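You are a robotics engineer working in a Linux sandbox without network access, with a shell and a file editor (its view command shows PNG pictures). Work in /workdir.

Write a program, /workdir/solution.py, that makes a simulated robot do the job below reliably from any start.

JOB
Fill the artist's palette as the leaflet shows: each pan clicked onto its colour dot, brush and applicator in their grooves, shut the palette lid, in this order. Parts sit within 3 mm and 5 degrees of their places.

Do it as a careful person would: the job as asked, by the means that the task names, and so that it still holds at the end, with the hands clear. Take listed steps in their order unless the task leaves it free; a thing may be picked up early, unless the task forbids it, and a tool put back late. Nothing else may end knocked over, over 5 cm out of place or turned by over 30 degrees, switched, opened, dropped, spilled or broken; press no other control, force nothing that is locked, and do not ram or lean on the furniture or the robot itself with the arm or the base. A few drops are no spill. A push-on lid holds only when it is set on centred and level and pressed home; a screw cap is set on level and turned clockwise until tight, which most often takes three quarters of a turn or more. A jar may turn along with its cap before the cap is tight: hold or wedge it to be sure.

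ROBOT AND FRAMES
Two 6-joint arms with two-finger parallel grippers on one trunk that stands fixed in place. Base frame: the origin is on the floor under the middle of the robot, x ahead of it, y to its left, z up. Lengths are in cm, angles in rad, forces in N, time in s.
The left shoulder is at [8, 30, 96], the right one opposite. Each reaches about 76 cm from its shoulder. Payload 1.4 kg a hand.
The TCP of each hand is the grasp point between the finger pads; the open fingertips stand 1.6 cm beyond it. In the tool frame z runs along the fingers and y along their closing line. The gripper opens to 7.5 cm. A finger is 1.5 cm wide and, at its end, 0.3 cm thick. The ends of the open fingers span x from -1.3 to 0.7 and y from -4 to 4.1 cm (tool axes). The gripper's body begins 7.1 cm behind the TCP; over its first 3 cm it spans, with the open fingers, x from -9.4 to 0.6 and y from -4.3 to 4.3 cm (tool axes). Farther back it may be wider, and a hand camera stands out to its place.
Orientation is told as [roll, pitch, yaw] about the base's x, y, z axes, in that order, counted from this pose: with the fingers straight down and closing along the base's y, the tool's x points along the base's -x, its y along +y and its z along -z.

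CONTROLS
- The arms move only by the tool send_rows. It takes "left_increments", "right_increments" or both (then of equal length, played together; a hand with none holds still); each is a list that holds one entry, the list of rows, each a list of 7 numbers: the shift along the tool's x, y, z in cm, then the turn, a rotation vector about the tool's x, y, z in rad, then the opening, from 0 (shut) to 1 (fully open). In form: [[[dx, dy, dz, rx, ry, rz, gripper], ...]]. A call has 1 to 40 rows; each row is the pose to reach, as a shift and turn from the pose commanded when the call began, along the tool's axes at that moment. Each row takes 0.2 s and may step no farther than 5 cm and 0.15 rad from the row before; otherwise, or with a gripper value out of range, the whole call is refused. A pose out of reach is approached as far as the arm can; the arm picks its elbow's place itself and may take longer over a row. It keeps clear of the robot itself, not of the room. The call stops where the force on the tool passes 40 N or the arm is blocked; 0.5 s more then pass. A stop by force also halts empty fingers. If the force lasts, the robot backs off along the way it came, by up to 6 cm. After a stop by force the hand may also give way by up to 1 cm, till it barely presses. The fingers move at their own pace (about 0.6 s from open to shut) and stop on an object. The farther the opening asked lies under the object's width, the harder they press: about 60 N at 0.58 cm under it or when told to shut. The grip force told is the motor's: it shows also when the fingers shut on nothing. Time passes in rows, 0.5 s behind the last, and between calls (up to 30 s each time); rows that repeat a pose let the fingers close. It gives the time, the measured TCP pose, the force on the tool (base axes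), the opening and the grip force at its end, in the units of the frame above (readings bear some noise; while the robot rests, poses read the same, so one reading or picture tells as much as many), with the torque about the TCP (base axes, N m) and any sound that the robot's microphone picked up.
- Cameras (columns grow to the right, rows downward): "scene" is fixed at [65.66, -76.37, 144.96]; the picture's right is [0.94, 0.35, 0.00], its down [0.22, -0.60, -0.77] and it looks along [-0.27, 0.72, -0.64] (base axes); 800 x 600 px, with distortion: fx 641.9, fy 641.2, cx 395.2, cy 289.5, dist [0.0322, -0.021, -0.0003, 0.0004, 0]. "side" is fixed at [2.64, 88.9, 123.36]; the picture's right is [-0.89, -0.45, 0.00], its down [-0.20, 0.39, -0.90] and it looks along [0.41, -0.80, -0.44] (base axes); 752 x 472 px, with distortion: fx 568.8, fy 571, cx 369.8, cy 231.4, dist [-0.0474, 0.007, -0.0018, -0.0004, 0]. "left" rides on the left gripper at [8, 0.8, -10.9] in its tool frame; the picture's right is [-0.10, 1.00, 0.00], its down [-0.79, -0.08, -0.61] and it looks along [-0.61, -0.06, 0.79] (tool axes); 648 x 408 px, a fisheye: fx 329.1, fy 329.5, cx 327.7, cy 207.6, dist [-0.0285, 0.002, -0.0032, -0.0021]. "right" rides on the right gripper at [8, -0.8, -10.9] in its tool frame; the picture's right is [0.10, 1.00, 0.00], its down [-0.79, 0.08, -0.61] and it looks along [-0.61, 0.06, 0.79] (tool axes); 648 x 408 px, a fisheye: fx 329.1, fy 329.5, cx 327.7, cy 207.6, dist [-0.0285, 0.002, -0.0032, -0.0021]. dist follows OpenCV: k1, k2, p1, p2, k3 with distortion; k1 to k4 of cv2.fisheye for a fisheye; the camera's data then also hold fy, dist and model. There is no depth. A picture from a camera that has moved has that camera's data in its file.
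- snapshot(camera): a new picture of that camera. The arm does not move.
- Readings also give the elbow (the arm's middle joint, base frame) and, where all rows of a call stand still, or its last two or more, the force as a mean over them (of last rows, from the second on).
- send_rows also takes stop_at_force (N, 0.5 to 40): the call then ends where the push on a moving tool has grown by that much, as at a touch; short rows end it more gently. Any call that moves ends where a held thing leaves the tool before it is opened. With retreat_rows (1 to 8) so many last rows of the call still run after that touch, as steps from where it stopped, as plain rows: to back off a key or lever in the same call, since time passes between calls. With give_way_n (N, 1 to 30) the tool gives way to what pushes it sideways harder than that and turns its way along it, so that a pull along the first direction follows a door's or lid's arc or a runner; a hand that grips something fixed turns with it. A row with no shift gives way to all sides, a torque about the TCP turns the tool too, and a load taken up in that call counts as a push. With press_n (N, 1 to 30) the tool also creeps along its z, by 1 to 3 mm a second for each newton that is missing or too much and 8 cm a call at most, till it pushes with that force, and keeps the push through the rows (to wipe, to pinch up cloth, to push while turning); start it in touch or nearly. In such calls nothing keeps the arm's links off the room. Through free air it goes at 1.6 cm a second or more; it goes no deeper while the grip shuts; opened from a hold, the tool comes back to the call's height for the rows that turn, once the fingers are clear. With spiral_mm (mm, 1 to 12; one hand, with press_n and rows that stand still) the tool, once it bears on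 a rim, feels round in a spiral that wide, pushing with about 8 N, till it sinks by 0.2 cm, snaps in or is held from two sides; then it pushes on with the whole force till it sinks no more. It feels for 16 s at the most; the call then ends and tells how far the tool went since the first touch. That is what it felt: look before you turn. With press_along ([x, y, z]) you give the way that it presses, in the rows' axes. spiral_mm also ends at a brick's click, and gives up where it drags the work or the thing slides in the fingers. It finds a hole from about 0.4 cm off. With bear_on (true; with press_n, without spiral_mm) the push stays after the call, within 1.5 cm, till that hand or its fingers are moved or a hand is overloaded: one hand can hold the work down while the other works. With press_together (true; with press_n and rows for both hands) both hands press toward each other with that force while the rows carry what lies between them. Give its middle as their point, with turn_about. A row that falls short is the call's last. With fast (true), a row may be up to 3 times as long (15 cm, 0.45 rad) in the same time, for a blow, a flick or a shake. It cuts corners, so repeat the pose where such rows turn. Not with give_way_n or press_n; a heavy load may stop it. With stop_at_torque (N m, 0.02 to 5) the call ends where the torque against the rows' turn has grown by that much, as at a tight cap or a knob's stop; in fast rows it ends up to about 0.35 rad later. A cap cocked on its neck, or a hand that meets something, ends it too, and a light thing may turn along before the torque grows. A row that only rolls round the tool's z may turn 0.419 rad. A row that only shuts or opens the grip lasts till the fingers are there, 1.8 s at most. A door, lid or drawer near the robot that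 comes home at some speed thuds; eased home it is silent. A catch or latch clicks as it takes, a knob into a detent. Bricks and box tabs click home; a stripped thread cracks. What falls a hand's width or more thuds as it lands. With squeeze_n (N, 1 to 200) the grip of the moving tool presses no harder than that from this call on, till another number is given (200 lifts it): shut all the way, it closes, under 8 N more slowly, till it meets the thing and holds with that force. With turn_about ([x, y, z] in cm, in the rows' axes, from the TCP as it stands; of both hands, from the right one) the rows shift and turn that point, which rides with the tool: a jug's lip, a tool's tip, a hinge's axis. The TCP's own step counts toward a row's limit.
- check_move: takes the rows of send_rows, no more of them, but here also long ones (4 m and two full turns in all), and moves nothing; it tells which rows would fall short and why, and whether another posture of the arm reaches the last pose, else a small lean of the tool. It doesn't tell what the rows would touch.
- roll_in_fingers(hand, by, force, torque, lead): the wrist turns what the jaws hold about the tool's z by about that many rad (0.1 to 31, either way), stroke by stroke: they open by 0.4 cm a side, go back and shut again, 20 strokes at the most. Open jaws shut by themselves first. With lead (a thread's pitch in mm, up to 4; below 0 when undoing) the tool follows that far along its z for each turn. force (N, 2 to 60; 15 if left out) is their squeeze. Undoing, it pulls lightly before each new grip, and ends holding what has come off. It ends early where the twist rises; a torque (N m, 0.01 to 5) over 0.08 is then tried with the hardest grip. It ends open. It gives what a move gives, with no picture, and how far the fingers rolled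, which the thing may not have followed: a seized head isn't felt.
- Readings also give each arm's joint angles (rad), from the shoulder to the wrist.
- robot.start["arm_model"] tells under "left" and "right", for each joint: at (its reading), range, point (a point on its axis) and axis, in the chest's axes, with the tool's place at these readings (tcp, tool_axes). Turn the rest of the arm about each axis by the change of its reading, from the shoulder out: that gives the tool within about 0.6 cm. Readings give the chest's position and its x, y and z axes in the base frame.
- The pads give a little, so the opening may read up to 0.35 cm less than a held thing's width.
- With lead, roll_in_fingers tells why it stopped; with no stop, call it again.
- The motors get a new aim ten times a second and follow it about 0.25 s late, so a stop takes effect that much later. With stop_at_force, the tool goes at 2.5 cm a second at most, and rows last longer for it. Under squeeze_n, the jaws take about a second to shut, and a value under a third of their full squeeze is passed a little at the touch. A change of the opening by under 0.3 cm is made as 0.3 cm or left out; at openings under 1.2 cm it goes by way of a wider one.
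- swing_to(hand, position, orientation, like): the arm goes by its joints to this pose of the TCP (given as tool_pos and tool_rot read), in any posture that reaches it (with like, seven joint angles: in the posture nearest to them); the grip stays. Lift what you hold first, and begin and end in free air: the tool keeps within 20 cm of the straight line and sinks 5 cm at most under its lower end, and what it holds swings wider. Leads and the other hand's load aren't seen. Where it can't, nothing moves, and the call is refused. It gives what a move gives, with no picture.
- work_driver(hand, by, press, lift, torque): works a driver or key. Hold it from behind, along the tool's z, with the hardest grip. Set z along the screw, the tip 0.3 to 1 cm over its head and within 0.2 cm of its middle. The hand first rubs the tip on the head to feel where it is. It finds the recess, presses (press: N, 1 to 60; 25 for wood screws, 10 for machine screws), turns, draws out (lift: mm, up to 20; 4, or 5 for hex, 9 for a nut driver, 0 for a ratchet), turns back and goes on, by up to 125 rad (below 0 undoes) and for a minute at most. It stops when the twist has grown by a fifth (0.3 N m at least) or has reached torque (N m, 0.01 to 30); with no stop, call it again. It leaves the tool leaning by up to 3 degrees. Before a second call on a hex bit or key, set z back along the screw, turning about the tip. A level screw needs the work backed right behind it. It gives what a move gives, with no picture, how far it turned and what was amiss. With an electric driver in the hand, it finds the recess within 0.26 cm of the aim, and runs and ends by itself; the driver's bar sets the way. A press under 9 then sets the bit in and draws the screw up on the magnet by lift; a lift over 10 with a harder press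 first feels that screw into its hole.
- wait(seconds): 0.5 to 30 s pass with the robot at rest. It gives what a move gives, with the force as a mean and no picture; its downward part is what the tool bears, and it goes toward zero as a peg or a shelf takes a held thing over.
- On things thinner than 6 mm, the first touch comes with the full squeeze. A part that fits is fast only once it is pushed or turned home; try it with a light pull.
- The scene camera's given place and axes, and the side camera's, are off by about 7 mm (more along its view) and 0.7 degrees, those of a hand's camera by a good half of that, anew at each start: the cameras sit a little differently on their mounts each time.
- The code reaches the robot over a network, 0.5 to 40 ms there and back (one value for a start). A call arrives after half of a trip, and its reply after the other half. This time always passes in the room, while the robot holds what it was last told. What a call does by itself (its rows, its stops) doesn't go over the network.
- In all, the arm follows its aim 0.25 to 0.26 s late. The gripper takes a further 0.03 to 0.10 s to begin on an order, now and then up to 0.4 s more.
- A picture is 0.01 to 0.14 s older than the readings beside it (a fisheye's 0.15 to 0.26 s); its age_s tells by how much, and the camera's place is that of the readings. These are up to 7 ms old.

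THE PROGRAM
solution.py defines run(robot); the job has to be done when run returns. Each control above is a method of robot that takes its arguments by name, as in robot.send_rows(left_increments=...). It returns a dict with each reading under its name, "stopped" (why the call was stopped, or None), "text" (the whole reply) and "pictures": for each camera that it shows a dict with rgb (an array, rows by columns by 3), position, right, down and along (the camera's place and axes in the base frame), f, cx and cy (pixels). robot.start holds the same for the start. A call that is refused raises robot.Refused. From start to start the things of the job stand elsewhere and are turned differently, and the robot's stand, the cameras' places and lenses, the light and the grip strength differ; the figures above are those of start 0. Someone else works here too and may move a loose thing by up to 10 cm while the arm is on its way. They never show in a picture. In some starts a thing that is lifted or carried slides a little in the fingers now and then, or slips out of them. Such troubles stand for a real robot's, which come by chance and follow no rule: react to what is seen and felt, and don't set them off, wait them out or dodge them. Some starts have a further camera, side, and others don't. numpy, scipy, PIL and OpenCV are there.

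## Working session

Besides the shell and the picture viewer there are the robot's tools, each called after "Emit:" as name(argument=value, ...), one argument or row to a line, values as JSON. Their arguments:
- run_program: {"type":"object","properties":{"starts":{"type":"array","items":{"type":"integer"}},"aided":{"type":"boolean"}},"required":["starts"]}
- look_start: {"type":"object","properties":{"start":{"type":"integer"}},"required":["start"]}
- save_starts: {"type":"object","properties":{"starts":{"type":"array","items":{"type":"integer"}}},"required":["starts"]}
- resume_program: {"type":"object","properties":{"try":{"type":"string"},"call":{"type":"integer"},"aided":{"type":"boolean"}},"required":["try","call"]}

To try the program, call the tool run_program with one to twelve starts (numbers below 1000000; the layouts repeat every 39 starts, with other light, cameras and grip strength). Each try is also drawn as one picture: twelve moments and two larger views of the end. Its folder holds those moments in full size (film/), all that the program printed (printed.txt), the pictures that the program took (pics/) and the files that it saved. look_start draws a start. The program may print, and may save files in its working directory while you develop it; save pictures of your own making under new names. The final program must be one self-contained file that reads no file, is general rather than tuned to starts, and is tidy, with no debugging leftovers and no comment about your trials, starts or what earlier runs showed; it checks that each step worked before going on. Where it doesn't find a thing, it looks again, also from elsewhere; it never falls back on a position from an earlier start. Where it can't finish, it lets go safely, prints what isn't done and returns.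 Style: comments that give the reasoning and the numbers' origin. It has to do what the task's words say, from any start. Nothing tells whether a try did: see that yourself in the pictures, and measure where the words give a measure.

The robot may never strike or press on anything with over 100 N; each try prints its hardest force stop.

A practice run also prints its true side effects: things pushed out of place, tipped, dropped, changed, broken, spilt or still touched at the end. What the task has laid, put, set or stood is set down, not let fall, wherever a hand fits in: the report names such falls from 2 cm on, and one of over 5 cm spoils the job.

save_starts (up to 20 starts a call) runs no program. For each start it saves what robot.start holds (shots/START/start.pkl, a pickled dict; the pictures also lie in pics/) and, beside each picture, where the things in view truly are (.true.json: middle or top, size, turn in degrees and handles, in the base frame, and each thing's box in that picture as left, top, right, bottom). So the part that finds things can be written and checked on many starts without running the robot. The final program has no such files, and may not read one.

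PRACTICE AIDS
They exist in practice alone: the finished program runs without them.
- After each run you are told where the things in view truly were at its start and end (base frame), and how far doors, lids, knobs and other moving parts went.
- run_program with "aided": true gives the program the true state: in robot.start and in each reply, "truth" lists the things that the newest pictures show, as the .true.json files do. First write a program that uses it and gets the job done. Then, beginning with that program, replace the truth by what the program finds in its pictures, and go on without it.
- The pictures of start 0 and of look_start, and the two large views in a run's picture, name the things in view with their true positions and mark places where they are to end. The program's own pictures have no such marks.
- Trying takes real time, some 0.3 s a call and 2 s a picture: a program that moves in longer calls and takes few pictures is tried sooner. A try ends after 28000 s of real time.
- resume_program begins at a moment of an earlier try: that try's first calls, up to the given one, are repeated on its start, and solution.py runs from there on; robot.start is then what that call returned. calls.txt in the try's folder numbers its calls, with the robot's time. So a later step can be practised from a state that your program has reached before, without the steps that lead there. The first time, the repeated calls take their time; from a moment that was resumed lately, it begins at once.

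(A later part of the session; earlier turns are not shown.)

```bash
cd /workdir; cp -r w/src w/src_044; cp w/src_043/*.py w/src/; cat w/src/a_core.py w/src/d_arm.py
```

```text
"""Fill the artist's palette as its leaflet shows, then shut the lid.

The wells leave 0.6 mm of room round a pan, while the fingertips lie up to 2 cm
from where the joints say. So each arm is first calibrated against the palette
with its own camera, and every part is then steered over its well in pictures
that show both. A pan snaps audibly only in its own well: that is the check.

Lengths are in cm, angles in rad. Places are in the palette's frame: the origin
is the middle of the pink well on the top face, x points from the grooves to the
hinge, y to the left, z up. Sizes of the things and of the hand were measured in
the cameras' pictures unless another source is named.
"""
from contextlib import contextmanager, suppress
from copy import copy
from dataclasses import dataclass
from itertools import product

import cv2
import numpy as np
from scipy.optimize import least_squares, linear_sum_assignment
from scipy.spatial.transform import Rotation

UP = np.array([0.0, 0.0, 1.0])
RANDOM = np.random.default_rng(0)       # for the poses that planning tries out


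class Setback(Exception):
    """A step did not work; the message says what was seen or felt."""


# ------------------------------------------------------------------ the things

TABLE_Z = -1.4
TABLE = (-24.0, 36.0, -65.0, 42.5)      # x from, x to, y from, y to
PLATE = (-10.55, 7.05, -22.3, 2.73)     # the palette's white top face
FIXTURE = (-11.8, 7.5, -23.8, 4.2)      # the dark nest that holds the palette
WELL_DEPTH = 0.5
ON_PALETTE_Z = -0.3                     # a stray part lies on the face, in a well, or askew between
DOT_RADIUS, DOT_Z = 0.62, -0.455
HINGE = np.array([7.3, np.mean(PLATE[2:]), 0.1])                # its middle
LID_LENGTH, LID_WIDTH, LID_THICKNESS = 17.85, PLATE[3] - PLATE[2], 1.1
CLASP = np.array([-18.35, 0, 1.0])      # the gold tab's middle, from the hinge, with the lid shut
LID_OPEN = np.radians(130)              # where the open lid rests on its stop
LID_WIDE = np.radians(108)              # from here on it is out of the way at the wells
LID_STAYS = np.radians([100, 85, 73])   # the hinge's friction holds it from 55 to 120 degrees
LID_START = LID_STAYS[1]                # a stroke down from here and back leaves it standing
LID_LOW = np.radians(14)                # borne by a finger, it lets the other hand pass over
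LEAFLET_LEAN = np.radians(30)


@dataclass(frozen=True)
class Shape:
    """A footprint: a rectangle, or a disc. Its x runs along the length."""
    length: float
    width: float
    round: bool = False
    shift: float = 0.0                  # of its middle along x

    def distance(self, xy):
        """Signed distance of points, given in the shape's axes, from its edge."""
        x, y = xy[..., 0] - self.shift, xy[..., 1]
        if self.round:
            return np.hypot(x, y) - self.width / 2
        dx, dy = np.abs(x) - self.length / 2, np.abs(y) - self.width / 2
        outside = np.hypot(np.maximum(dx, 0), np.maximum(dy, 0))
        return outside + np.minimum(np.maximum(dx, dy), 0)

    def outline(self, spacing=0.3, grow=0.0):
        """Points along the edge and their outward normals, both with z = 0."""
        a, b = self.length / 2 + grow, self.width / 2 + grow
        if self.round:
            t = np.linspace(0, 2 * np.pi, max(8, int(2 * np.pi * b / spacing)), endpoint=False)
            normals = np.stack([np.cos(t), np.sin(t), 0 * t], 1)
            return normals * b, normals
        points, normals = [], []
        for (nx, ny), out, half in (((1, 0), a, b), ((-1, 0), a, b), ((0, 1), b, a), ((0, -1), b, a)):
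            count = max(3, int(2 * half / spacing))
            for t in np.linspace(-half, half, count + 2)[1:-1]:
                points.append((self.shift + nx * out - ny * t, ny * out + nx * t, 0))
                normals.append((nx, ny, 0))
        return np.array(points, float), np.array(normals, float)


@dataclass(frozen=True)
class Kind:
    body: Shape
    height: float
    face: Shape                         # the evenly coloured area that is tracked
    well: Shape
    gloss: float                        # by how much (log) the lamps may brighten the face
    band: tuple = ()                    # a stick's most vivid stretch: from, to, and its colour change

    @property
    def pan(self):
        """Pans have a metal rim, a colour dot and a snap; the two sticks just lie in their grooves."""
        return not self.band

    @property
    def lever(self):
        """How far an error in yaw moves its ends, per rad."""
        return 0.0 if self.body.round else self.body.length / 2


EYE_SHADOW = Kind(Shape(2.6, 2.6, True), 1.1, Shape(2.39, 2.39, True), Shape(2.72, 2.72, True), 0.04)
BLUSHER = Kind(Shape(4.8, 2.7), 1.1, Shape(4.54, 2.44), Shape(4.92, 2.82), 0.04)
BRUSH = Kind(Shape(13.0, 1.2), 1.2, Shape(8.6, 1.2, shift=-2.2), Shape(13.3, 1.36), 0.6,
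             band=(2.08, 4.38, (0.5, 0.5, -1)))                   # the gold ferrule
APPLICATOR = Kind(Shape(7.0, 1.1), 0.95, Shape(4.0, 0.9), Shape(7.3, 1.26), 0.2,
                  band=(-2.0, 2.0, (1, -1, 0)))                 # the pink handle

# The leaflet's order, each with its well's middle and its colour as red, green
# and blue over those of the grey table, which cancels light and colour cast.
LEAFLET = [
    ("cream pan", EYE_SHADOW, (4.2, 0.0), (1.35, 1.23, 1.06)),
    ("beige pan", EYE_SHADOW, (4.2, -4.2), (1.18, 0.93, 0.71)),
    ("orange pan", EYE_SHADOW, (4.2, -8.4), (1.16, 0.64, 0.35)),
    ("brown pan", EYE_SHADOW, (4.2, -12.6), (0.61, 0.43, 0.35)),
    ("pink pan", EYE_SHADOW, (0.0, 0.0), (1.31, 0.87, 0.97)),
    ("red pan", EYE_SHADOW, (0.0, -4.2), (0.97, 0.35, 0.37)),
    ("purple pan", EYE_SHADOW, (0.0, -8.4), (0.65, 0.44, 0.72)),
    ("black pan", EYE_SHADOW, (0.0, -12.6), (0.33, 0.32, 0.31)),
    ("yellow pan", EYE_SHADOW, (-4.2, 0.0), (1.31, 1.09, 0.42)),
    ("green pan", EYE_SHADOW, (-4.2, -4.2), (0.52, 0.72, 0.40)),
    ("teal pan", EYE_SHADOW, (-4.2, -8.4), (0.34, 0.78, 0.76)),
    ("blue pan", EYE_SHADOW, (-4.2, -12.6), (0.38, 0.48, 0.84)),
    ("pink blusher", BLUSHER, (4.2, -18.5), (1.39, 0.91, 0.97)),
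    ("orange blusher", BLUSHER, (0.0, -18.5), (1.28, 0.78, 0.55)),
    ("brown blusher", BLUSHER, (-4.2, -18.5), (0.92, 0.59, 0.43)),
    ("brush", BRUSH, (-8.19, -5.3), (0.32, 0.30, 0.30)),
    ("applicator", APPLICATOR, (-8.19, -17.5), (1.02, 0.52, 0.68)),
]
STICK_ROUNDING = 0.3
HOME_YAW = -np.pi / 2                   # long parts lie along y, the brush's head to the right


class Part:
    """One thing of the job. A place is x, y, the z of its underside, and yaw."""

    def __init__(self, name, kind, well, colour):
        self.name, self.kind, self.colour = name, kind, np.array(colour)
        self.home = np.array([*well, -WELL_DEPTH, HOME_YAW])
        self.place = None               # where it was last seen
        self.vouched = False            # a view from elsewhere has found it where the hand's own did not
        self.done = False


# -------------------------------------------------------------------- geometry

def rot(axis, angle):
    """Rotation matrices about x (0), y (1) or z (2), for any array of angles."""
    angle = np.asarray(angle, float)
    i, j = (axis + 1) % 3, (axis + 2) % 3
    m = np.zeros(angle.shape + (3, 3))
    m[..., axis, axis] = 1
    m[..., i, i] = m[..., j, j] = np.cos(angle)
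    m[..., j, i], m[..., i, j] = np.sin(angle), -np.sin(angle)
    return m


def turn_matrix(vector):
    return Rotation.from_rotvec(vector).as_matrix()


def turn_vector(matrix):
    return Rotation.from_matrix(matrix).as_rotvec()


def unit(v):
    return v / (np.linalg.norm(v, axis=-1, keepdims=True) + 1e-12)


def wrap(angle, period=2 * np.pi):
    return (angle + period / 2) % period - period / 2


def put(points, place, height=0.0):
    """Points given in a part's axes, when the part lies at this place."""
    return points @ rot(2, place[3]).T + place[:3] + height * UP


def carried(thing, before, after):
    """A place or a pose after the shift and the turn about z that take before to after."""
    turn = after[3] - before[3]
    return np.r_[after[:3] + rot(2, turn) @ (thing[:3] - before[:3]), thing[3] + turn, thing[4:]]


def distance_to(shape, place, points):
    """Signed distance, seen from above, of points from a footprint at a place."""
    return shape.distance((points[..., :2] - place[:2]) @ rot(2, place[3])[:2, :2])


def within(area, points, grow=0.0):
    x, y = points[..., 0], points[..., 1]
    return (x > area[0] - grow) & (x < area[1] + grow) & (y > area[2] - grow) & (y < area[3] + grow)


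# The links, from robot.start["arm_model"]: a base joint about z, three joints
# that pitch in one plane, then a joint across the hand and the roll about it.
BASES = {"left": np.array([6.0, 30.0, 96.0]), "right": np.array([6.0, -30.0, 96.0])}
SHOULDER, UPPER_ARM, FOREARM, FOREARM_BEND, WRIST_LINK = 2.0, 26.4, 25.22, 0.24, 7.4
WRIST = np.array([-4.4, 0.0, -16.63])   # where the last two axes cross, in tool axes
# The elbow is straight at FOREARM_BEND. Under ELBOW_BENT the hand settles up to
# 1 cm high or low, so that last 0.6 cm of reach is used only where nothing else will do.
ELBOW_BENT = 0.57
JOINT_LOW = np.array([-2.5, -1.5, 0.34, -1.536, -1.536, -2.059])
JOINT_HIGH = np.array([2.5, 2.05, 3.05, 1.536, 1.536, 2.059])
FINGERS_DOWN = np.diag([-1.0, 1.0, -1.0])


def link_pitches(q):
    """Angles from the vertical of the upper arm, the forearm and the wrist link."""
    return q[..., 1], q[..., 1] + q[..., 2] - FOREARM_BEND, q[..., 1] + q[..., 2] + q[..., 3]


def forward(q):
    """The TCP's place from the arm's base, and the tool's axes, for joint angles."""
    a, b, c = link_pitches(q)
    out = SHOULDER + UPPER_ARM * np.sin(a) + FOREARM * np.sin(b) + WRIST_LINK * np.sin(c)
    up = UPPER_ARM * np.cos(a) + FOREARM * np.cos(b) + WRIST_LINK * np.cos(c)
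    axes = rot(2, q[..., 0]) @ rot(1, c) @ rot(0, q[..., 4]) @ rot(2, q[..., 5])
    wrist = np.stack([out * np.cos(q[..., 0]), out * np.sin(q[..., 0]), up], -1)
    return wrist - axes @ WRIST, axes


def inverse(tcp, axes):
    """Joint angles, elbow up. Beyond reach the elbow comes out under its limit."""
    wrist = tcp + axes @ WRIST
    heading = np.arctan2(wrist[..., 1], wrist[..., 0])
    m = rot(2, -heading) @ axes
    pitch = np.arctan2(m[..., 0, 2], m[..., 2, 2]) % (2 * np.pi)
    across = -np.arcsin(np.clip(m[..., 1, 2], -1, 1))
    roll = np.arctan2(m[..., 1, 0], m[..., 1, 1])
    out = np.hypot(wrist[..., 0], wrist[..., 1]) - SHOULDER - WRIST_LINK * np.sin(pitch)
    up = wrist[..., 2] - WRIST_LINK * np.cos(pitch)
    cosine = (out ** 2 + up ** 2 - UPPER_ARM ** 2 - FOREARM ** 2) / (2 * UPPER_ARM * FOREARM)
    bend = np.arccos(np.clip(cosine, -1, 1))
    shoulder = np.arctan2(out, up) - np.arctan2(FOREARM * np.sin(bend), UPPER_ARM + FOREARM * np.cos(bend))
    elbow = bend + FOREARM_BEND
    return np.stack([heading, shoulder, elbow, pitch - shoulder - elbow, across, roll], -1)


# A finger's cross sections from the tip back: z, x of its slanted edge, thickness.
# Its straight edge, on the camera's side, lies at x = 0.65 and ends in a corner at x = 0.5.
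TIP_CORNER = 0.5
FINGER = np.array([(1.6, -0.5, 0.3), (-1.2, -3.6, 1.0), (-2.9, -5.5, 1.8), (-5.0, -9.6, 2.7), (-6.5, -9.6, 2.9)])
RAIL = np.array([(x, y, z) for x in (-9.4, 0.6) for y in (-4.8, 4.8) for z in (-6.5, -9.0)])


def finger_pieces(opening):
    """Corners of convex pieces that make up the two fingers, in tool axes."""
    rings = [[(0.65, 0, z), (0.65, thick, z), (x, 0.3, z), (x, 0, z)] for z, x, thick in FINGER]
    rings[0][:2] = [(TIP_CORNER, 0, 1.6), (TIP_CORNER, 0.3, 1.6)]
    pieces = np.array([a + b for a, b in zip(rings, rings[1:])]) + [0, opening / 2, 0]
    return np.concatenate([pieces, pieces * [1, -1, 1]])


# ------------------------------------------------------------------------ arms

# A pose is x, y, z of the point between the fingertips, then yaw, tilt and roll.
# With yaw along the arm's heading, tilt leans the fingers outward, which lengthens
# the reach; the closing line stays level as long as roll is zero.
TIP = np.array([0.0, 0.0, 1.6])
POSE_WEIGHTS = np.array([1, 1, 1, 25, 25, 25])     # about how far a rad moves the wrist
FULL_OPENING = 7.5
# The joints stick by up to half a degree. Those that a descent does not turn are
# swung this far before each stop, so that they always stick on the same side.
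SWING = np.array([0.016, 0, 0, 0, 0.016, 0.016])
STIFFNESS = np.array([8000, 7500, 7500, 1200, 1200, 1000])     # N cm per rad, from pushes on the table


def pose_axes(poses):
    return rot(2, poses[..., 3]) @ rot(1, -poses[..., 4]) @ FINGERS_DOWN @ rot(2, poses[..., 5])


def raised(pose, height):
    return pose + np.multiply.outer(height, [0, 0, 1, 0, 0, 0])


def span(a, b):
    return np.linalg.norm((b - a) * POSE_WEIGHTS, axis=-1)


def line(a, b, step):
    """Poses from a (left out) to b, at most step apart."""
    return np.linspace(a, b, 1 + max(1, int(np.ceil(span(a, b) / step - 1e-6))))[1:]


def folded(angle):
    """The change of the joints that bends the elbow and draws the hand straight toward the shoulder."""
    return np.multiply.outer(angle, [0, -0.49, 1, -0.51, 0, 0])


def weight_moments(q):
    """The moments (N m) of the arm's own weight about joints 2 to 5, for rough link masses."""
    a, b, c = link_pitches(q)
    hand = rot(1, c) @ rot(0, q[..., 4]) @ rot(2, q[..., 5]) @ (np.array([-4, 0, -11]) - WRIST)
    wrist = 1.15 * WRIST_LINK * np.sin(c) + 0.75 * hand[..., 0]
    elbow = wrist + 2.11 * FOREARM * np.sin(b)
    return 0.0981 * np.stack([elbow + 3.25 * UPPER_ARM * np.sin(a), elbow, wrist, -0.75 * hand[..., 1] * np.cos(c)], -1)


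class Calibration:
    """Where an arm's hand and camera truly are for given joint readings."""

    # The unknowns and their spread: joint offsets, the base's shift and lean,
    # the camera's shift and turn on its mount, and the sag per N m of joints 2 to 5.
    SPREAD = np.r_[[0.05] * 6, 2, 2, 2, 0.008, 0.02, [0.4] * 3, [0.007] * 3, 0.001, 0.002, 0.005, 0.01]
    USUAL_SAG = np.array([0.0007, 0, 0.01, 0.021])

    def __init__(self, side, origin):
        self.base = BASES[side] - origin
        sign = 1 if side == "left" else -1          # the mount is as the robot's description gives it
        along = unit(np.array([-0.609, -0.06 * sign, 0.791]))
        right = unit(np.cross(along, [1, 0.098 * sign, 0]))
        self.nominal = np.array([8.01, 0.8 * sign, -10.97]), np.stack([right, np.cross(along, right), along], 1)
        self.x = np.zeros(len(self.SPREAD))
        self.fixes = []                 # joint readings, camera place and axes, weights
        self.tips = None                # a picture, and the open fingertips' pixels in it

    def sag(self, q):
        return np.insert(weight_moments(q) * (self.USUAL_SAG + self.x[17:]), [0, 4], 0, axis=-1)

    def stand(self):
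        return self.base + self.x[6:9], turn_matrix(np.r_[self.x[9:11], 0])

    def mount(self):
        """The camera's place and axes in tool axes."""
        return self.nominal[0] + self.x[11:14], turn_matrix(self.x[14:17]) @ self.nominal[1]

    def flattest(self, q):
        """The elbow's bend, as read, at which the arm truly reaches farthest.

        The hand's offset in pitch, at its lever of 23 cm, comes with a like shift of the base
        along x. In truth the elbow bears that shift, by an angle of flattest ** 2 / bend. The
        reach goes with the bend's square, so this angle's square adds to it, whatever its sign.
        """
        shift = 23 * self.x[2:4].sum() * np.cos(q[..., 0])
        return np.sqrt(4 * np.abs(shift) / (UPPER_ARM + FOREARM))

    def tool(self, q):
        base, lean = self.stand()
        bend = np.maximum(q[..., 2] - FOREARM_BEND, 0.05)
        q = q + self.x[:6] + folded(np.hypot(bend, self.flattest(q) ** 2 / bend) - bend)
        tcp, axes = forward(q + self.sag(q))
        return base + tcp @ lean.T, lean @ axes

    def camera(self, q):
        (tcp, axes), (place, turn) = self.tool(q), self.mount()
        return tcp + axes @ place, axes @ turn

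    def eyes(self, poses):
        """Where the camera is at these poses."""
        return poses[..., :3] + pose_axes(poses) @ (self.mount()[0] - TIP)

    def joints(self, poses):
        """The joint readings at which the hand truly has these poses."""
        base, lean = self.stand()
        axes = pose_axes(poses)
        q = inverse((poses[..., :3] - axes @ TIP - base) @ lean, lean.T @ axes)
        q = q - self.sag(q) - self.x[:6]
        # The bend as in tool, solved for its reading; beyond reach that comes out under the flattest.
        bend = np.maximum(q[..., 2] - FOREARM_BEND, 0)
        root = np.sqrt(np.maximum(bend ** 4 - 4 * self.flattest(q) ** 4, 0))
        return q + folded(np.sqrt((bend ** 2 + root) / 2) - bend)

    def add(self, q, view, covariance):
        """Take in where a picture of the palette put the camera, and fit all anew."""
        # Play in the gears leaves 0.3 mm and 0.001 rad that no model explains.
        covariance = covariance + np.diag(np.repeat([0.03, 0.001], 3) ** 2)
        self.fixes.append((q, view.position, view.axes, np.linalg.inv(np.linalg.cholesky(covariance))))
        self.fit()

    def fit(self):
        q, positions, axes, weights = (np.array(a) for a in zip(*self.fixes))

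        def misses(scaled):
            self.x = scaled * self.SPREAD
            position, turn = self.camera(q)
            errors = np.c_[positions - position, turn_vector(axes @ turn.transpose(0, 2, 1))]
            tips = []
            if self.tips:
                tips = View(self.tips[0], *self.mount()).project(fingertips(FULL_OPENING)) - self.tips[1]
            return np.r_[np.einsum("nij,nj->ni", weights, errors).ravel(), np.ravel(tips), scaled]

        self.x = least_squares(misses, self.x / self.SPREAD, loss="soft_l1", f_scale=2, x_scale="jac").x * self.SPREAD


class Arm:
    """Moves one arm to true poses, and keeps track of what it was last told."""

    def __init__(self, robot, side):
        self.robot, self.side = robot, side
        self.model = None               # set once the palette is found
        self.pose = None                # the pose last aimed at
        self.opening = FULL_OPENING
        self.load = np.zeros((0, 3))    # the corners of what it holds, in tool axes
        self.lag = np.zeros(6)          # how far the joints stop short after a slow descent
        self.heard = ""                 # the sounds since this was last cleared
        self.cast = np.ones(3)          # its camera's colour cast
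        self.read(robot.start)
        self.command = forward(self.q)

    def read(self, reply):
        axes = Rotation.from_euler("xyz", reply[self.side + "_tool_rot"]).as_matrix() @ FINGERS_DOWN
        self.q = inverse(reply[self.side + "_tool_pos"] - BASES[self.side], axes)
        self.posture = list(reply[self.side + "_joint angles"])
        self.gap = reply[self.side + "_opening"]
        self.heard += str(reply.get("heard", ""))
        dev_reply(self, reply)  #dev

    def actual(self):
        """The pose last aimed at, with the position and yaw that the joints have truly reached."""
        tcp, axes = self.model.tool(self.q)
        turned = turn_vector(axes @ pose_axes(self.pose).T)[2]
        return np.r_[tcp + axes @ TIP, self.pose[3] + turned, self.pose[4:]]

    def swing(self, tcp, axes):
        """Go to a reading given outright, which also makes the command known exactly."""
        angles = Rotation.from_matrix(axes @ FINGERS_DOWN).as_euler("xyz")
        self.read(self.robot.swing_to(hand=self.side, position=(tcp + BASES[self.side]).tolist(),
                                      orientation=angles.tolist(), like=self.posture))
        self.command = tcp, axes

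    def send(self, joints, **options):
        """Play rows of joint angles. A stop leaves the hand where the robot has put it."""
        path = np.concatenate([inverse(*self.command)[None], np.clip(joints, JOINT_LOW, JOINT_HIGH)])
        tcp, axes = forward(path)
        # Split what is longer than a row may be: 5 cm and 0.15 rad, less a reserve.
        sizes = np.maximum(np.linalg.norm(np.diff(tcp, axis=0), axis=1) / 4,
                           np.linalg.norm(turn_vector(axes[:-1].transpose(0, 2, 1) @ axes[1:]), axis=1) / 0.125)
        joints = np.concatenate([np.linspace(a, b, 2 + int(size))[1:] for a, b, size in zip(path, path[1:], sizes)])
        # Twenty rows turn by less than pi, so the rows' rotation vectors stay continuous.
        for chunk in np.array_split(joints, 1 + (len(joints) - 1) // 20):
            (tcp, axes), (last_tcp, last_axes) = forward(chunk), self.command
            rows = np.c_[(tcp - last_tcp) @ last_axes, turn_vector(last_axes.T @ axes),
                         np.full(len(chunk), min(1, self.opening / FULL_OPENING))]
            reply = self.robot.send_rows(**{self.side + "_increments": [rows.tolist()]}, **options)
            self.read(reply)
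            self.command = tcp[-1], axes[-1]
            trouble = reply["stopped"] or next((reply[key] for key in reply if "out of reach" in key), None)
            if trouble:
                self.command = forward(self.q)
                raise Setback(f"the {self.side} arm did not get there: {trouble}")

    def move(self, poses, offsets=0):
        """Go through poses, with these offsets on the joints. After a stop, the pose is the nearest of them."""
        poses = np.array([self.pose, *poses])
        joints = self.model.joints(poses)
        try:
            self.send(joints[1:] + self.lag + offsets)
            self.pose = poses[-1]
        except Setback:
            self.pose = poses[np.linalg.norm(joints - self.q, axis=1).argmin()]
            raise

    def grip(self, opening, squeeze=25):
        """Open or shut; a row that does nothing else lasts till the fingers are there."""
        self.opening = opening
        self.send(inverse(*self.command)[None], squeeze_n=squeeze)

    def settle(self, pose, way=(), rise=1.2, tolerance=np.inf, lever=0.0):
        """Come down slowly on a pose, after these poses, and hop till it is met within tolerance.

        Friction stops the joints some millimetres short, but by the same amount
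        each time if they arrive in the same way, so the shortfall is added on.
        An error in yaw counts as it shows at this lever from the fingertips.
        """
        aim = self.model.joints(pose)
        for _ in range(5):
            steps = int(np.ceil(rise / 0.25))
            descent = raised(pose, rise * np.r_[[1] * 5, np.linspace(1, 0, steps + 1)[1:], 0, 0])
            before, way = way if len(way) else line(self.pose, raised(pose, rise), 1.5), ()
            self.move([*before, *descent], -np.outer(np.pad([0.5, 1, 1, 0.6, 0.25], (len(before), steps + 2)), SWING))
            shortfall = np.clip(aim - self.q, -0.015, 0.015)
            self.lag = np.clip(self.lag + shortfall, -0.03, 0.03)
            dev(f"  settle err {(self.actual() - pose)[:4] * [1, 1, 1, 57.3]} lag {np.degrees(self.lag)}", 2)  #dev
            if np.linalg.norm((self.actual() - pose)[:4] * [1, 1, 0.6, lever]) < tolerance:
                break

    @contextmanager
    def pushing(self, force):
        """Press straight down, by 3 N a row, and ease off at the end. The joints act as springs."""
        rest = inverse(*self.command)
        tcp, axes = forward(rest + 1e-4 * np.eye(7, 6, -1))
        heights = (tcp + axes @ TIP)[:, 2]
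        full = rest - force * (heights[1:] - heights[0]) / 1e-4 / STIFFNESS
        steps = int(np.ceil(force / 3))
        self.send(np.r_[np.linspace(rest, full, steps + 1)[1:], [full, full]])
        yield
        self.send(np.linspace(full, rest, steps // 2 + 2)[1:])

    def view(self, picture, q, gap):
        """A picture of this arm's camera, placed by the calibration, with the hand masked."""
        picture = balanced(picture, self.cast)
        in_hand = View(picture, *self.model.mount())
        # Until the fingertips are located, the mount's error shifts them by some 15 pixels.
        for piece in [*finger_pieces(gap), RAIL]:
            in_hand.hide(piece, 5 if self.model.tips else 16)
        return View(picture, *self.model.camera(q), in_hand.hidden)

    def look(self):
        reply = self.robot.snapshot(camera=self.side)
        picture = reply["pictures"][self.side]
        self.heard += str(reply.get("heard", ""))
        dev_picture(self, picture)  #dev
        if reply.get("heard"): dev(f"HEARD in snapshot {reply['heard']}")  #dev
        # A held part's face shows right up to the pads, so the mask keeps back from them.
        return self.view(picture, self.q, self.gap + (0.9 if len(self.load) else 0))
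```

```bash
cd /workdir; cat w/src_043/e_plan.py
```

```text
# -------------------------------------------------------------------- planning

TRAVEL_Z = 2.5      # fingertips over the palette; what slips out from there falls under 3.5 cm
GRIP_DEPTH = 0.5    # of the fingertips under a part's top, so that it enters its well while still held
BEAM = (-30, -44, 0), (16, 44, 87)      # corners, in the base frame, of what carries the arms
LID_BERTH = 0.6     # extra room while settling on a part: a touch on the lid at its stop levers the palette up
LID_MARGIN = 2.0    # from the lid on the way, where friction and play put the hand up to 1 cm off its path
CAGE = 5.5          # the opening with which the fingers straddle the lid's edge
RAKE_GAP = 0.8      # between the finger and the part as it comes down behind it
TILTS = np.radians(np.arange(-27, 52, 3))       # of a grip; beyond these the camera would meet the table
GRIP_REACH = 69.0   # from an arm's base, at the last of these tilts
# Spheres round the motor that juts 9.6 cm out from the wrist, round the wrist link and the
# forearm's front half. From the wrist they lie so far out, up that link and up the forearm.
ARM_SPHERES = np.array([(6.8, 0, 0), (6.8, 2.2, 0), (0, 3.7, 0), *((0, 7.4, up) for up in (0, 4, 8, 12))])
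ARM_RADIUS = 4.0


def hand_spheres(opening):
    """Middles (tool axes) and radii of spheres that cover the hand, with a margin."""
    spheres = []
    for z in (1.6, 0.9, 0.0, -1.2, -2.9, -4.0, -5.0):
        slant, thick = (np.interp(-z, -FINGER[:, 0], FINGER[:, i]) for i in (1, 2))
        radius = min(0.6, 0.08 + 0.2 * (1.6 - z))
        edge = TIP_CORNER if z == 1.6 else 0.65
        for x, y in ((slant, 0.3), ((slant + edge) / 2, thick / 2), (edge, thick)):
            spheres += [(x, side * (opening / 2 + y), z, radius) for side in (-1, 1)]
    spheres += [(x, y, -7.7, 1.8) for x in (-8.4, -5.8, -3.0, -0.4) for y in (-3.7, -1.2, 1.2, 3.7)]    # rail
    spheres += [(-4.4, 0, z, 3.7) for z in (-11.5, -14.0, -16.6)]                                      # motors
    spheres += [(1.5, 0, -12.0, 2.4), (5.0, 0, -12.0, 2.4), (8.8, -0.8, -12.0, 2.3), (8.8, 0.8, -12.0, 2.3)]
    return np.array(spheres)[:, :3], np.array(spheres)[:, 3]


def box(low, high, origin=0.0, axes=np.eye(3)):
    """A box between two corners, which are given in these axes from this origin."""
    low, high = np.array(low, float), np.array(high, float)
    return origin + axes @ (low + high) / 2, axes, (high - low) / 2


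def box_distance(points, middle, axes, half):
    d = np.abs((points - middle) @ axes) - half
    return np.linalg.norm(np.maximum(d, 0), axis=-1) + np.minimum(d.max(-1), 0)


def guard_room(side, q):
    """Room to the beam as the robot reckons it, which stops any row that leaves none.

    It goes by the readings, takes the fingers as open, and the rail's ends as 1.2 cm wider.
    """
    tcp, axes = forward(q)
    near = tcp[:, 0] < 26
    middles, radii = hand_spheres(FULL_OPENING)
    points = BASES[side] + tcp[near, None] + middles @ axes[near].transpose(0, 2, 1)
    room = np.full(len(q), np.inf)
    room[near] = (box_distance(points, *box(*BEAM)) - radii - 1.2 * (middles[:, 0] < -8)).min(-1) - 0.2
    return room


def lid_box(angle):
    return box((-LID_LENGTH, -LID_WIDTH / 2, 0), (0, LID_WIDTH / 2, LID_THICKNESS), HINGE, rot(1, angle))


def leaflet_box(foot, edge):
    """The leaflet, from the x of its foot and the y of its right edge; it may stand turned by 3 degrees."""
    return box((-0.3, 0, 0), (12, 44, 31), np.array([foot, edge, TABLE_Z]), rot(2, 0.04) @ rot(1, LEAFLET_LEAN))


def arm_boxes(arm, pose):
    """Boxes round a hand at a pose, round its wrist's motor and its three links, with 2 cm to spare."""
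    q, axes = arm.model.joints(pose) + arm.model.x[:6], pose_axes(pose)
    boxes = [box((-11.5, -6.5, -22), (12.5, 6.5, 0), pose[:3], axes)]
    joint = pose[:3] + axes @ (WRIST - TIP)
    boxes.append(box((-11.6, -5, -6.5), (0, 5, 5), joint, rot(2, q[0]) @ rot(1, link_pitches(q)[2])))
    for pitch, length in zip(link_pitches(q)[::-1], (WRIST_LINK, FOREARM, UPPER_ARM)):
        axes = rot(2, q[0]) @ rot(1, pitch)
        boxes.append(box((-6, -6, -length), (6, 6, 0), joint, axes))
        joint = joint - length * axes[:, 2]
    return boxes


def hidden_by(obstacle, eye, points):
    middle, axes, half = obstacle
    start, rays = (eye - middle) @ axes, (points - eye) @ axes + 1e-9
    ends = np.stack([(-half - start) / rays, (half - start) / rays])
    return ends.min(0).max(-1) < np.minimum(ends.max(0).min(-1), 1)


class Room:
    """What the arms must keep clear of, and ways round it."""

    def __init__(self, origin, parts, arms):
        self.parts, self.arms = parts, arms
        self.lid = LID_OPEN
        self.helper, self.stroke = None, None           # the arm that bears the lid, and its poses on the way down
        self.stretching = False                         # whether an arm may reach with its elbow all but straight
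        self.leaflet = leaflet_box(12, -10)             # room for it to spare, until it is located
        self.whim = 0.0                                 # after setbacks, chance has a say in which grip is best
        self.beam = box(*BEAM, -origin)
        self.boxes = [self.beam, box((FIXTURE[0], FIXTURE[2], -9), (FIXTURE[1], FIXTURE[3], 0)),
                      box((-40, TABLE[3], -9), (50, 90, 12))]               # things on the next table
        self.boxes += [box((-5, -5, -10), (6, 5, 7), base - origin) for base in BASES.values()]

    def with_lid(self, angle, helper=None, stroke=None):
        """The same room as it would be with the lid at this angle."""
        room = copy(self)
        room.lid, room.helper, room.stroke = angle, helper, stroke
        return room

    def stretched(self):
        room = copy(self)
        room.stretching = True
        return room

    def opened(self):
        return self if self.lid > LID_WIDE else self.with_lid(LID_OPEN)

    def free_arms(self):
        return [arm for arm in self.arms if arm is not self.helper]

    def hides(self, eye, points):
        return hidden_by(self.leaflet, eye, points) | hidden_by(self.beam, eye, points)

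    def clearance(self, arm, poses, opening, part=None):
        """How far the arm stays from everything but the part that it works on; -9 where it can't take a pose."""
        berth = LID_BERTH if part and self.lid > LID_WIDE else 0
        return (self.clearances(arm, poses, opening, part) - [0, berth]).min(-1)

    def clearances(self, arm, poses, opening, part=None):
        """The same in two figures: from all the rest, and from the lid."""
        q = arm.model.joints(poses)
        reached = np.all((q > JOINT_LOW + 0.02) & (q < JOINT_HIGH - 0.04), -1)
        reached &= (q[..., 2] > FOREARM_BEND + arm.model.flattest(q)) & (self.stretching | (q[..., 2] > ELBOW_BENT))
        result = np.full((*reached.shape, 2), -9.0)
        if not reached.any():
            return result
        guarded = guard_room(arm.side, q[reached])
        q, poses = q[reached] + arm.model.x[:6], poses[reached]
        middles, radii = hand_spheres(opening)
        middles = np.concatenate([middles, arm.load, [WRIST]]) - TIP
        points = poses[:, None, :3] + middles @ pose_axes(poses).transpose(0, 2, 1)
        _, forearm, link = link_pitches(q)
        pitches, heading = np.stack([link - np.pi / 2, link + np.pi, forearm + np.pi], 1), q[:, :1]
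        ways = np.stack([np.sin(pitches) * np.cos(heading), np.sin(pitches) * np.sin(heading), np.cos(pitches)], -1)
        points = np.concatenate([points[:, :-1], points[:, -1:] + ARM_SPHERES @ ways], 1)
        radii = np.r_[radii, np.zeros(len(arm.load)), [ARM_RADIUS] * len(ARM_SPHERES)]
        distance = points[..., 2] - TABLE_Z
        other_arm = [] if self.helper in (None, arm) else arm_boxes(self.helper, self.stroke[-1])
        for obstacle in self.boxes + other_arm + [self.leaflet]:
            distance = np.minimum(distance, box_distance(points, *obstacle))
        low = points[..., 2] - radii < 3
        for other in self.parts:
            if other.place is not None and other is not part:
                beside = distance_to(other.kind.body, other.place, points[low])
                over = points[low][:, 2] - other.place[2] - other.kind.height
                gap = np.hypot(np.maximum(beside, 0), np.maximum(over, 0)) + np.minimum(np.maximum(beside, over), 0)
                distance[low] = np.minimum(distance[low], gap)
        result[reached] = np.c_[np.minimum((distance - radii).min(-1), guarded),
                                (box_distance(points, *lid_box(self.lid)) - radii).min(-1)]
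        return result

    def facing(self, arm, poses):
        """The same poses, with their angles counted so that the wrist turns the short way."""
        offset = poses[..., :2] - arm.model.stand()[0][:2]
        heading = np.arctan2(offset[..., 1], offset[..., 0])
        poses = np.array(poses)
        poses[..., 3] = heading + wrap(poses[..., 3] - heading)
        poses[..., 5] = poses[..., 3] - heading - wrap(poses[..., 3] - poses[..., 5] - heading)
        return poses

    def way(self, arm, goal, margin=0.9):
        """Rows of poses from the arm's pose to a goal: straight, else by two random trees that meet."""
        ends = np.array([arm.pose, goal])

        def room(poses):
            # A new calibration or a stop may leave the arm's own pose just outside its limits.
            floor = np.where(span(ends[0], poses) < 3, -0.5, -9)
            return np.maximum(self.clearances(arm, poses, arm.opening), floor[:, None])

        end_room = np.maximum(room(ends), -0.5) - 0.15

        def free(a, b, lid_margin=LID_MARGIN):
            poses = line(a, b, 1.2)
            near_ends = np.min(end_room + 0.1 * span(poses[:, None], ends)[..., None], 1)
            return np.all(room(poses) >= np.minimum([margin, max(margin, lid_margin)], near_ends))

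        path = list(ends) if free(*ends) else self.grow_trees(arm, ends, free)
        rows = []
        while len(path) > 1:
            ahead = next(i for i in range(len(path) - 1, 0, -1) if i == 1 or free(path[0], path[i]))
            # The arm trails its command by a row and more, so it goes slowly where it is tight
            # and pauses at corners.
            poses = line(path[0], path[ahead], 0.5)
            progress = np.cumsum(0.5 / np.clip((room(poses) + [1.2, 0.2]).min(1), 1.2, 3.0))
            rows += [*poses[np.flatnonzero(np.diff(np.ceil(progress)))], poses[-1], poses[-1]]
            path = path[ahead:]
        return rows

    def grow_trees(self, arm, ends, free):
        trees = [[[end]] for end in ends]               # each node is the path from the root to it
        low, high = ends.min(0), ends.max(0)
        for count in range(3000):
            # Stay close at first, low with a load, and wide of the lid.
            wider = np.array([1, 1, 0.05 if len(arm.load) else 0.6, 0.06, 0.02, 0]) * min(25, 5 + count / 20)
            wider[2] += max(0, count - 600) / 100
            target = RANDOM.uniform(low - wider * [1, 1, 0, 1, 1, 1], high + wider)
            for index in (count % 2, 1 - count % 2):
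                node = min(trees[index], key=lambda path: span(path[-1], target))
                if index == count % 2:
                    target = line(node[-1], target, 12)[0]
                if not free(node[-1], target, LID_MARGIN - count / 600):
                    break
                trees[index].append(node + [target])
            else:
                return trees[0][-1] + trees[1][-1][-2::-1]
        raise Setback(f"the {arm.side} arm has no free way")

    def grips(self, arm, part, place, skew=0.0, short=0.0):
        """Poses that hold a part at a place, and their costs, by tilt and by turn against the part."""
        kind = part.kind
        count = 24 if kind.body.round else 4 if kind.pan else 2
        turns = np.arange(count) * 2 * np.pi / count + skew
        poses = self.facing(arm, grip_pose(kind, place, turns, TILTS[:, None], short))
        costs = np.full(poses.shape[:2], np.inf)
        at_home = place is part.home
        # In its well a part is let go with the fingertips just over the plate.
        lifts = np.r_[0.15 * at_home, np.linspace(1.2, max(1.2, TRAVEL_Z - place[2] - kind.height + GRIP_DEPTH), 3)]
        # Askew, the pads would jam on a blusher's short sides instead of turning it.
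        for width in {kind.body.width} if skew or short else set(grip_width(kind, turns)):
            these = grip_width(kind, turns) == width
            opening = width + 0.9 if at_home else open_for(width, skew)
            room = self.clearance(arm, raised(poses[:, these], lifts[:, None, None]), opening, part)
            costs[:, these] = np.where(room.min(0) > 0, 0.6 / (0.5 + room[1:].min(0).clip(0, 1)), np.inf)
        costs[self.hides(arm.model.eyes(poses) + 2.2 * UP, place[:3] + [-1.5, 0, 1])] = np.inf
        # Outward tilt lowers the camera, whose flatter view then tells less about where things are,
        # and with the elbow under 0.95 rad the hand settles ever less evenly. Both matter most at the wells.
        q, tilt = arm.model.joints(poses), poses[..., 4]
        strain = (tilt / np.where(tilt > 0, 0.25, 0.45)) ** 2 + ((0.95 - q[..., 2]).clip(0) / 0.18) ** 2
        costs += strain * (1 if at_home else 0.15) + 0.15 * q[..., 5] ** 2 + self.whim * RANDOM.random(costs.shape)
        if kind.body.round:
            best = np.arange(len(TILTS))[:, None], costs.argmin(1)[:, None]
            return poses[best], costs[best]
        return poses, costs

    def picks(self, part, place):
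        """Each free arm's grips on a part, and whether they are rough ones; None if there are none.

        A long part far out is gripped roughly by its near end. If its sides face the
        wrong way it is gripped askew, and turns as the pads close.
        """
        skews = (0, 0.3, -0.3, 0.55, -0.55)[:3 if part.kind.pan else 5]
        shorts = (0, 1.3, 1.8)[:2 + self.stretching]
        for skew, short in [(0, 0)] if part.kind.body.round else product(skews, shorts):
            grips = {arm: self.grips(arm, part, place, skew, short) for arm in self.free_arms()}
            if any(np.isfinite(costs).any() for _, costs in grips.values()):
                return grips, bool(skew or short)

    def spots(self, part):
        """Free places on the table to set a part down, those near the palette first."""
        points = grid(np.add(TABLE, [5, -20, 5, -5]), TABLE_Z, 5.0).reshape(-1, 3)
        free = ~within(FIXTURE, points, part.kind.body.length / 2 + 2.5)
        for other in self.parts:
            if other.place is not None and other is not part:
                free &= distance_to(other.kind.body, other.place, points) > part.kind.body.length / 2 + 3
        points = sorted(points[free], key=lambda p: np.linalg.norm(p - [-10, -10, 0]))[:30]
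        yaws = [0] if part.kind.body.round else np.arange(8) * np.pi / 4
        return [np.r_[point, yaw] for point in points for yaw in yaws]

    def next_leg(self, part):
        """The best next move toward a part's well: arm, pick pose, the pose that sets it down, and if that is home.

        A part is set down with the tilt and turn that it was taken with. Where that
        does not suit its well, it goes to a spot from which it can be taken anew.
        """
        def best(starts, ends):
            options = []
            for arm, (picks, pick_costs) in starts.items():
                drops, costs = ends[arm]
                index = np.unravel_index(np.argmin(pick_costs + costs), costs.shape)
                options.append(((pick_costs + costs)[index], arm, picks[index], drops[index], ends is homes))
            return min(options, key=lambda option: option[0])

        here, rough = self.picks(part, part.place) or (None, False)
        if here is None:
            return None
        opened = self.opened()
        homes = {arm: opened.grips(arm, part, part.home) for arm in self.arms}
        cost, *leg = best(here, homes)
        # If it may sit crooked in the fingers, or the lid is in the way, it goes to the table first.
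        if rough or within(FIXTURE, part.place) or self is not opened:
            cost = np.inf
        # A second leg is worth it only if it makes the work at the well clearly easier.
        detour = 1.5
        least = detour + 1 + sum(min(costs.min() for _, costs in grips.values()) for grips in (here, homes))
        for spot in self.spots(part):
            if cost <= least + 1:
                break
            retakes = {arm: opened.grips(arm, part, spot) for arm in self.arms}
            drops = retakes if self is opened else {arm: self.grips(arm, part, spot) for arm in here}
            first, *first_leg = best(here, drops)
            total = first + detour + best(retakes, homes)[0]
            if total < cost:
                cost, leg = total, first_leg
        return leg if np.isfinite(cost) and self.passable(part, *leg[:3]) else None

    def passable(self, part, arm, pick, drop):
        """Whether a way leads from one pose to the other with the part in the hand."""
        loaded = copy(arm)
        loaded.pose, loaded.opening, loaded.load = lifted(pick), 0, load_points(part.kind, part.place, pick)
        with suppress(Setback):
            return bool(self.way(loaded, lifted(drop)))

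    def slides_free(self, part, places):
        """At which places a part would lie clear of the nest, the leaflet and the other parts."""
        points = places[..., None, :3] + put(part.kind.body.outline(0.8)[0], part.place * [0, 0, 0, 1])
        room = np.minimum(box_distance(points, *self.leaflet), box_distance(points, *self.boxes[1]))
        for other in self.parts:
            if other.place is not None and other is not part:
                room = np.minimum(room, distance_to(other.kind.body, other.place, points))
        room = room.min(-1)
        return room >= np.minimum(0.5, room[..., :1] - 0.05)

    def rake(self, part, margin, partway):
        """Arm and poses that push a part, with the shut fingers, to where it can be gripped.

        They may come at any slant, which reaches farther and lower than a grip does.
        With partway, a push that only brings it nearer to the arm or to the palette's side will do.
        """
        starts, ways = raking_poses(part, RANDOM.uniform([-2.1, 0, -2.4], [2.1, 1.25, 2.4], (90000, 3)))
        lengths = np.arange(7.0)[:, None]
        pushes = {}                     # the best for each arm, direction and length
        for arm in self.free_arms():
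            fit = np.flatnonzero(self.clearance(arm, starts, 0) > 0)[:600]
            poses = starts[fit, None] + lengths * np.pad(ways[fit], ((0, 0), (0, 3)))[:, None]
            shifts = np.maximum(lengths - RAKE_GAP, 0) * ways[fit, None]
            low, high = (self.clearance(arm, raised(poses, z), 0, part) for z in (0, 1.2))
            room = np.minimum.accumulate(np.where((low > 0) & self.slides_free(part, part.place[:3] + shifts),
                                                  high, -9), 1)
            worth = room.clip(0, 1) - poses[..., 4]
            for i, length in sorted(np.argwhere(room[:, 3:] > margin) + [0, 3], key=lambda at: worth[tuple(at)]):
                direction = round(np.arctan2(ways[fit[i], 1], ways[fit[i], 0]) / 0.3)
                pushes[arm, direction, length] = arm, self.facing(arm, poses[i, :length + 1]), shifts[i, length]
        for arm, poses, shift in sorted(pushes.values(), key=lambda push: len(push[1])):
            # It must be within reach also if it stays 1 cm behind.
            if all(self.picks(part, part.place + np.r_[shift - behind * unit(shift), 0]) for behind in (1, 0)):
                return arm, poses

        def gain(push):
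            arm, _, shift = push
            side = np.array([4, FIXTURE[3] + 5] if arm.side == "left" else [4, FIXTURE[2] - 5])
            ends = part.place[:2] + np.outer([0, 1], shift[:2])
            too_far = np.maximum(np.linalg.norm(ends - arm.model.stand()[0][:2], axis=1), GRIP_REACH)
            return (np.linalg.norm(ends - side, axis=1) + 3 * too_far) @ [1, -1]

        push = max(pushes.values(), key=gain, default=None)
        return push[:2] if partway and push and gain(push) > 1.2 else None

    def lid_stroke(self, arms, goal):
        """Arm, angle reached and poses that take the lid as far as can be toward an angle.

        The open fingers straddle its edge, so they lead it either way and bear it
        where it would fall. The hand keeps its direction all through a stroke.
        """
        angles = np.linspace(self.lid, goal, 2 + int(abs(goal - self.lid) / 0.06))
        count = 40000
        radius, y, yaw, tilt, roll = RANDOM.uniform(
            [9, -60, -2.2, 0.2, -np.pi], [25, 40, 2.2, 1.7, np.pi], (count, 5)).T
        # Spots that fall outside the lid are drawn in to lie just inside its edge.
        inset = RANDOM.uniform(1.2, 2.5, count)
        radius, y = np.minimum(radius, LID_LENGTH - inset), np.clip(y, PLATE[2] + inset, PLATE[3] - inset)
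        radial, outward = -rot(1, angles)[..., 0], rot(1, angles)[..., 2]
        poses = np.zeros((count, len(angles), 6)) + np.stack([0 * y, y, 0 * y, yaw, tilt, roll], -1)[:, None]
        poses[..., :3] += HINGE * [1, 0, 1] + radius[:, None, None] * radial + LID_THICKNESS / 2 * outward
        half = CAGE / 2 * pose_axes(poses[:, 0])[..., 1]
        inside = np.minimum(LID_LENGTH - radius[:, None] - np.abs(half @ radial.T),
                            (np.minimum(y - PLATE[2], PLATE[3] - y) - np.abs(half[:, 1]))[:, None])
        straddles = (inside > 0.8) & (np.abs(half @ outward.T) > LID_THICKNESS / 2 + 0.8)
        strokes = []
        for arm in arms:
            alive, least = np.arange(count), np.full(count, 1.0)
            for i, angle in enumerate(angles):
                alive = alive[straddles[alive, i]]
                room = self.with_lid(angle)
                least[alive] = np.minimum(least[alive], room.clearance(arm, poses[alive, i], CAGE))
                alive = alive[least[alive] > 0.3]
                drawn_back = room.clearance(arm, backed_off(poses[alive, i], 5), CAGE)
                if i == 0:
                    alive = alive[drawn_back > 0.8]
                elif (drawn_back > 0.5).any():
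                    ends = alive[drawn_back > 0.5]
                    # Far from the hinge it takes least force; the arm's own side leaves room for the other.
                    best = ends[np.argmax(least[ends] + 0.03 * (radius + y * np.sign(BASES[arm.side][1]))[ends])]
                    strokes.append((i + 3 * least[best], arm, angles[i], self.facing(arm, poses[best, :i + 1])))
        return max(strokes, key=lambda stroke: stroke[0] + 2 * (stroke[2] == goal))[1:] if strokes else None


def lifted(pose, extra=0.0):
    return raised(pose, TRAVEL_Z + extra - pose[2])


def load_points(kind, place, pose):
    """Points round the underside of a part that is taken with this pose, in tool axes."""
    return (put(kind.body.outline(1.5)[0], place) - pose[:3]) @ pose_axes(pose) + TIP


def backed_off(poses, distance):
    """Poses drawn back along the fingers."""
    return poses - distance * np.concatenate([pose_axes(poses)[..., 2], 0 * poses[..., 3:]], -1)


def raking_poses(part, angles):
    """Poses, for these hand angles, with a flat of the shut fingers behind a part; and the ways they push.

    The flats are the two sides and the straight edge, each between two of the fingers' four long edges.
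    """
    edges = finger_pieces(0)[[[0], [0], [4], [4]], [[1, 5], [2, 6], [2, 6], [1, 5]]] - TIP
    flats = np.arange(len(angles)) % 3
    poses = np.pad(angles, ((0, 0), (3, 0)))
    axes = pose_axes(poses)
    normals = np.einsum("nij,nj->ni", axes, np.array([[0, 1, 0], [0, -1, 0], [1, 0, 0]])[flats])
    ways = unit(normals * [1, 1, 0])
    # The lowest corner passes 3 mm over the table; the flat meets the part just under its top.
    poses[:, 2] = TABLE_Z + 0.3 - (axes[:, 2] @ edges[:, 0].T).min(1)
    tips, backs = np.einsum("nij,nekj->knei", axes, edges[np.array([[0, 1], [2, 3], [3, 0]])[flats]])
    rise = TABLE_Z + part.kind.height - 0.2 - poses[:, 2, None, None] - tips[..., 2:]
    touch = np.mean(tips + np.clip(rise / (backs - tips)[..., 2:], 0, 1) * (backs - tips), 1)
    behind = np.max(-ways @ (put(part.kind.body.outline()[0], part.place) - part.place[:3]).T, 1) + RAKE_GAP
    poses[:, :2] = (part.place[:3] - behind[:, None] * ways - touch)[:, :2]
    # A flat that faces up would get under the part, and one within 30 degrees of the table would ride over it.
    upright = (normals[:, 2] < 0.3) & (normals[:, 2] > -0.87)
    return poses[upright], ways[upright]


def open_for(width, skew):
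    """The opening with which the fingers come down round a part: 8 mm of room a side."""
    return width + 1.6 + 2.7 * abs(skew)


def grip_width(kind, turn):
    return np.where(np.abs(np.sin(turn)) > 0.7, kind.body.length, kind.body.width)


def grip_pose(kind, place, turn, tilt, short):
    """The pose that holds a part short of its centre of weight, with the lowest corner at GRIP_DEPTH."""
    yaw, tilt = np.broadcast_arrays(place[3] + turn, tilt)
    centre = put(np.array([-1.0 if kind is BRUSH else 0, 0, 0]), place)
    # Tilted, the fingertip's edge bears only near its lower corner.
    ahead = np.clip(tilt, -0.3, 0.3) * np.cos(tilt) - short
    z = centre[2] + kind.height - GRIP_DEPTH + TIP_CORNER * np.abs(np.sin(tilt))
    return np.stack([centre[0] + ahead * np.cos(yaw), centre[1] + ahead * np.sin(yaw), z, yaw, tilt, 0 * z], -1)
```

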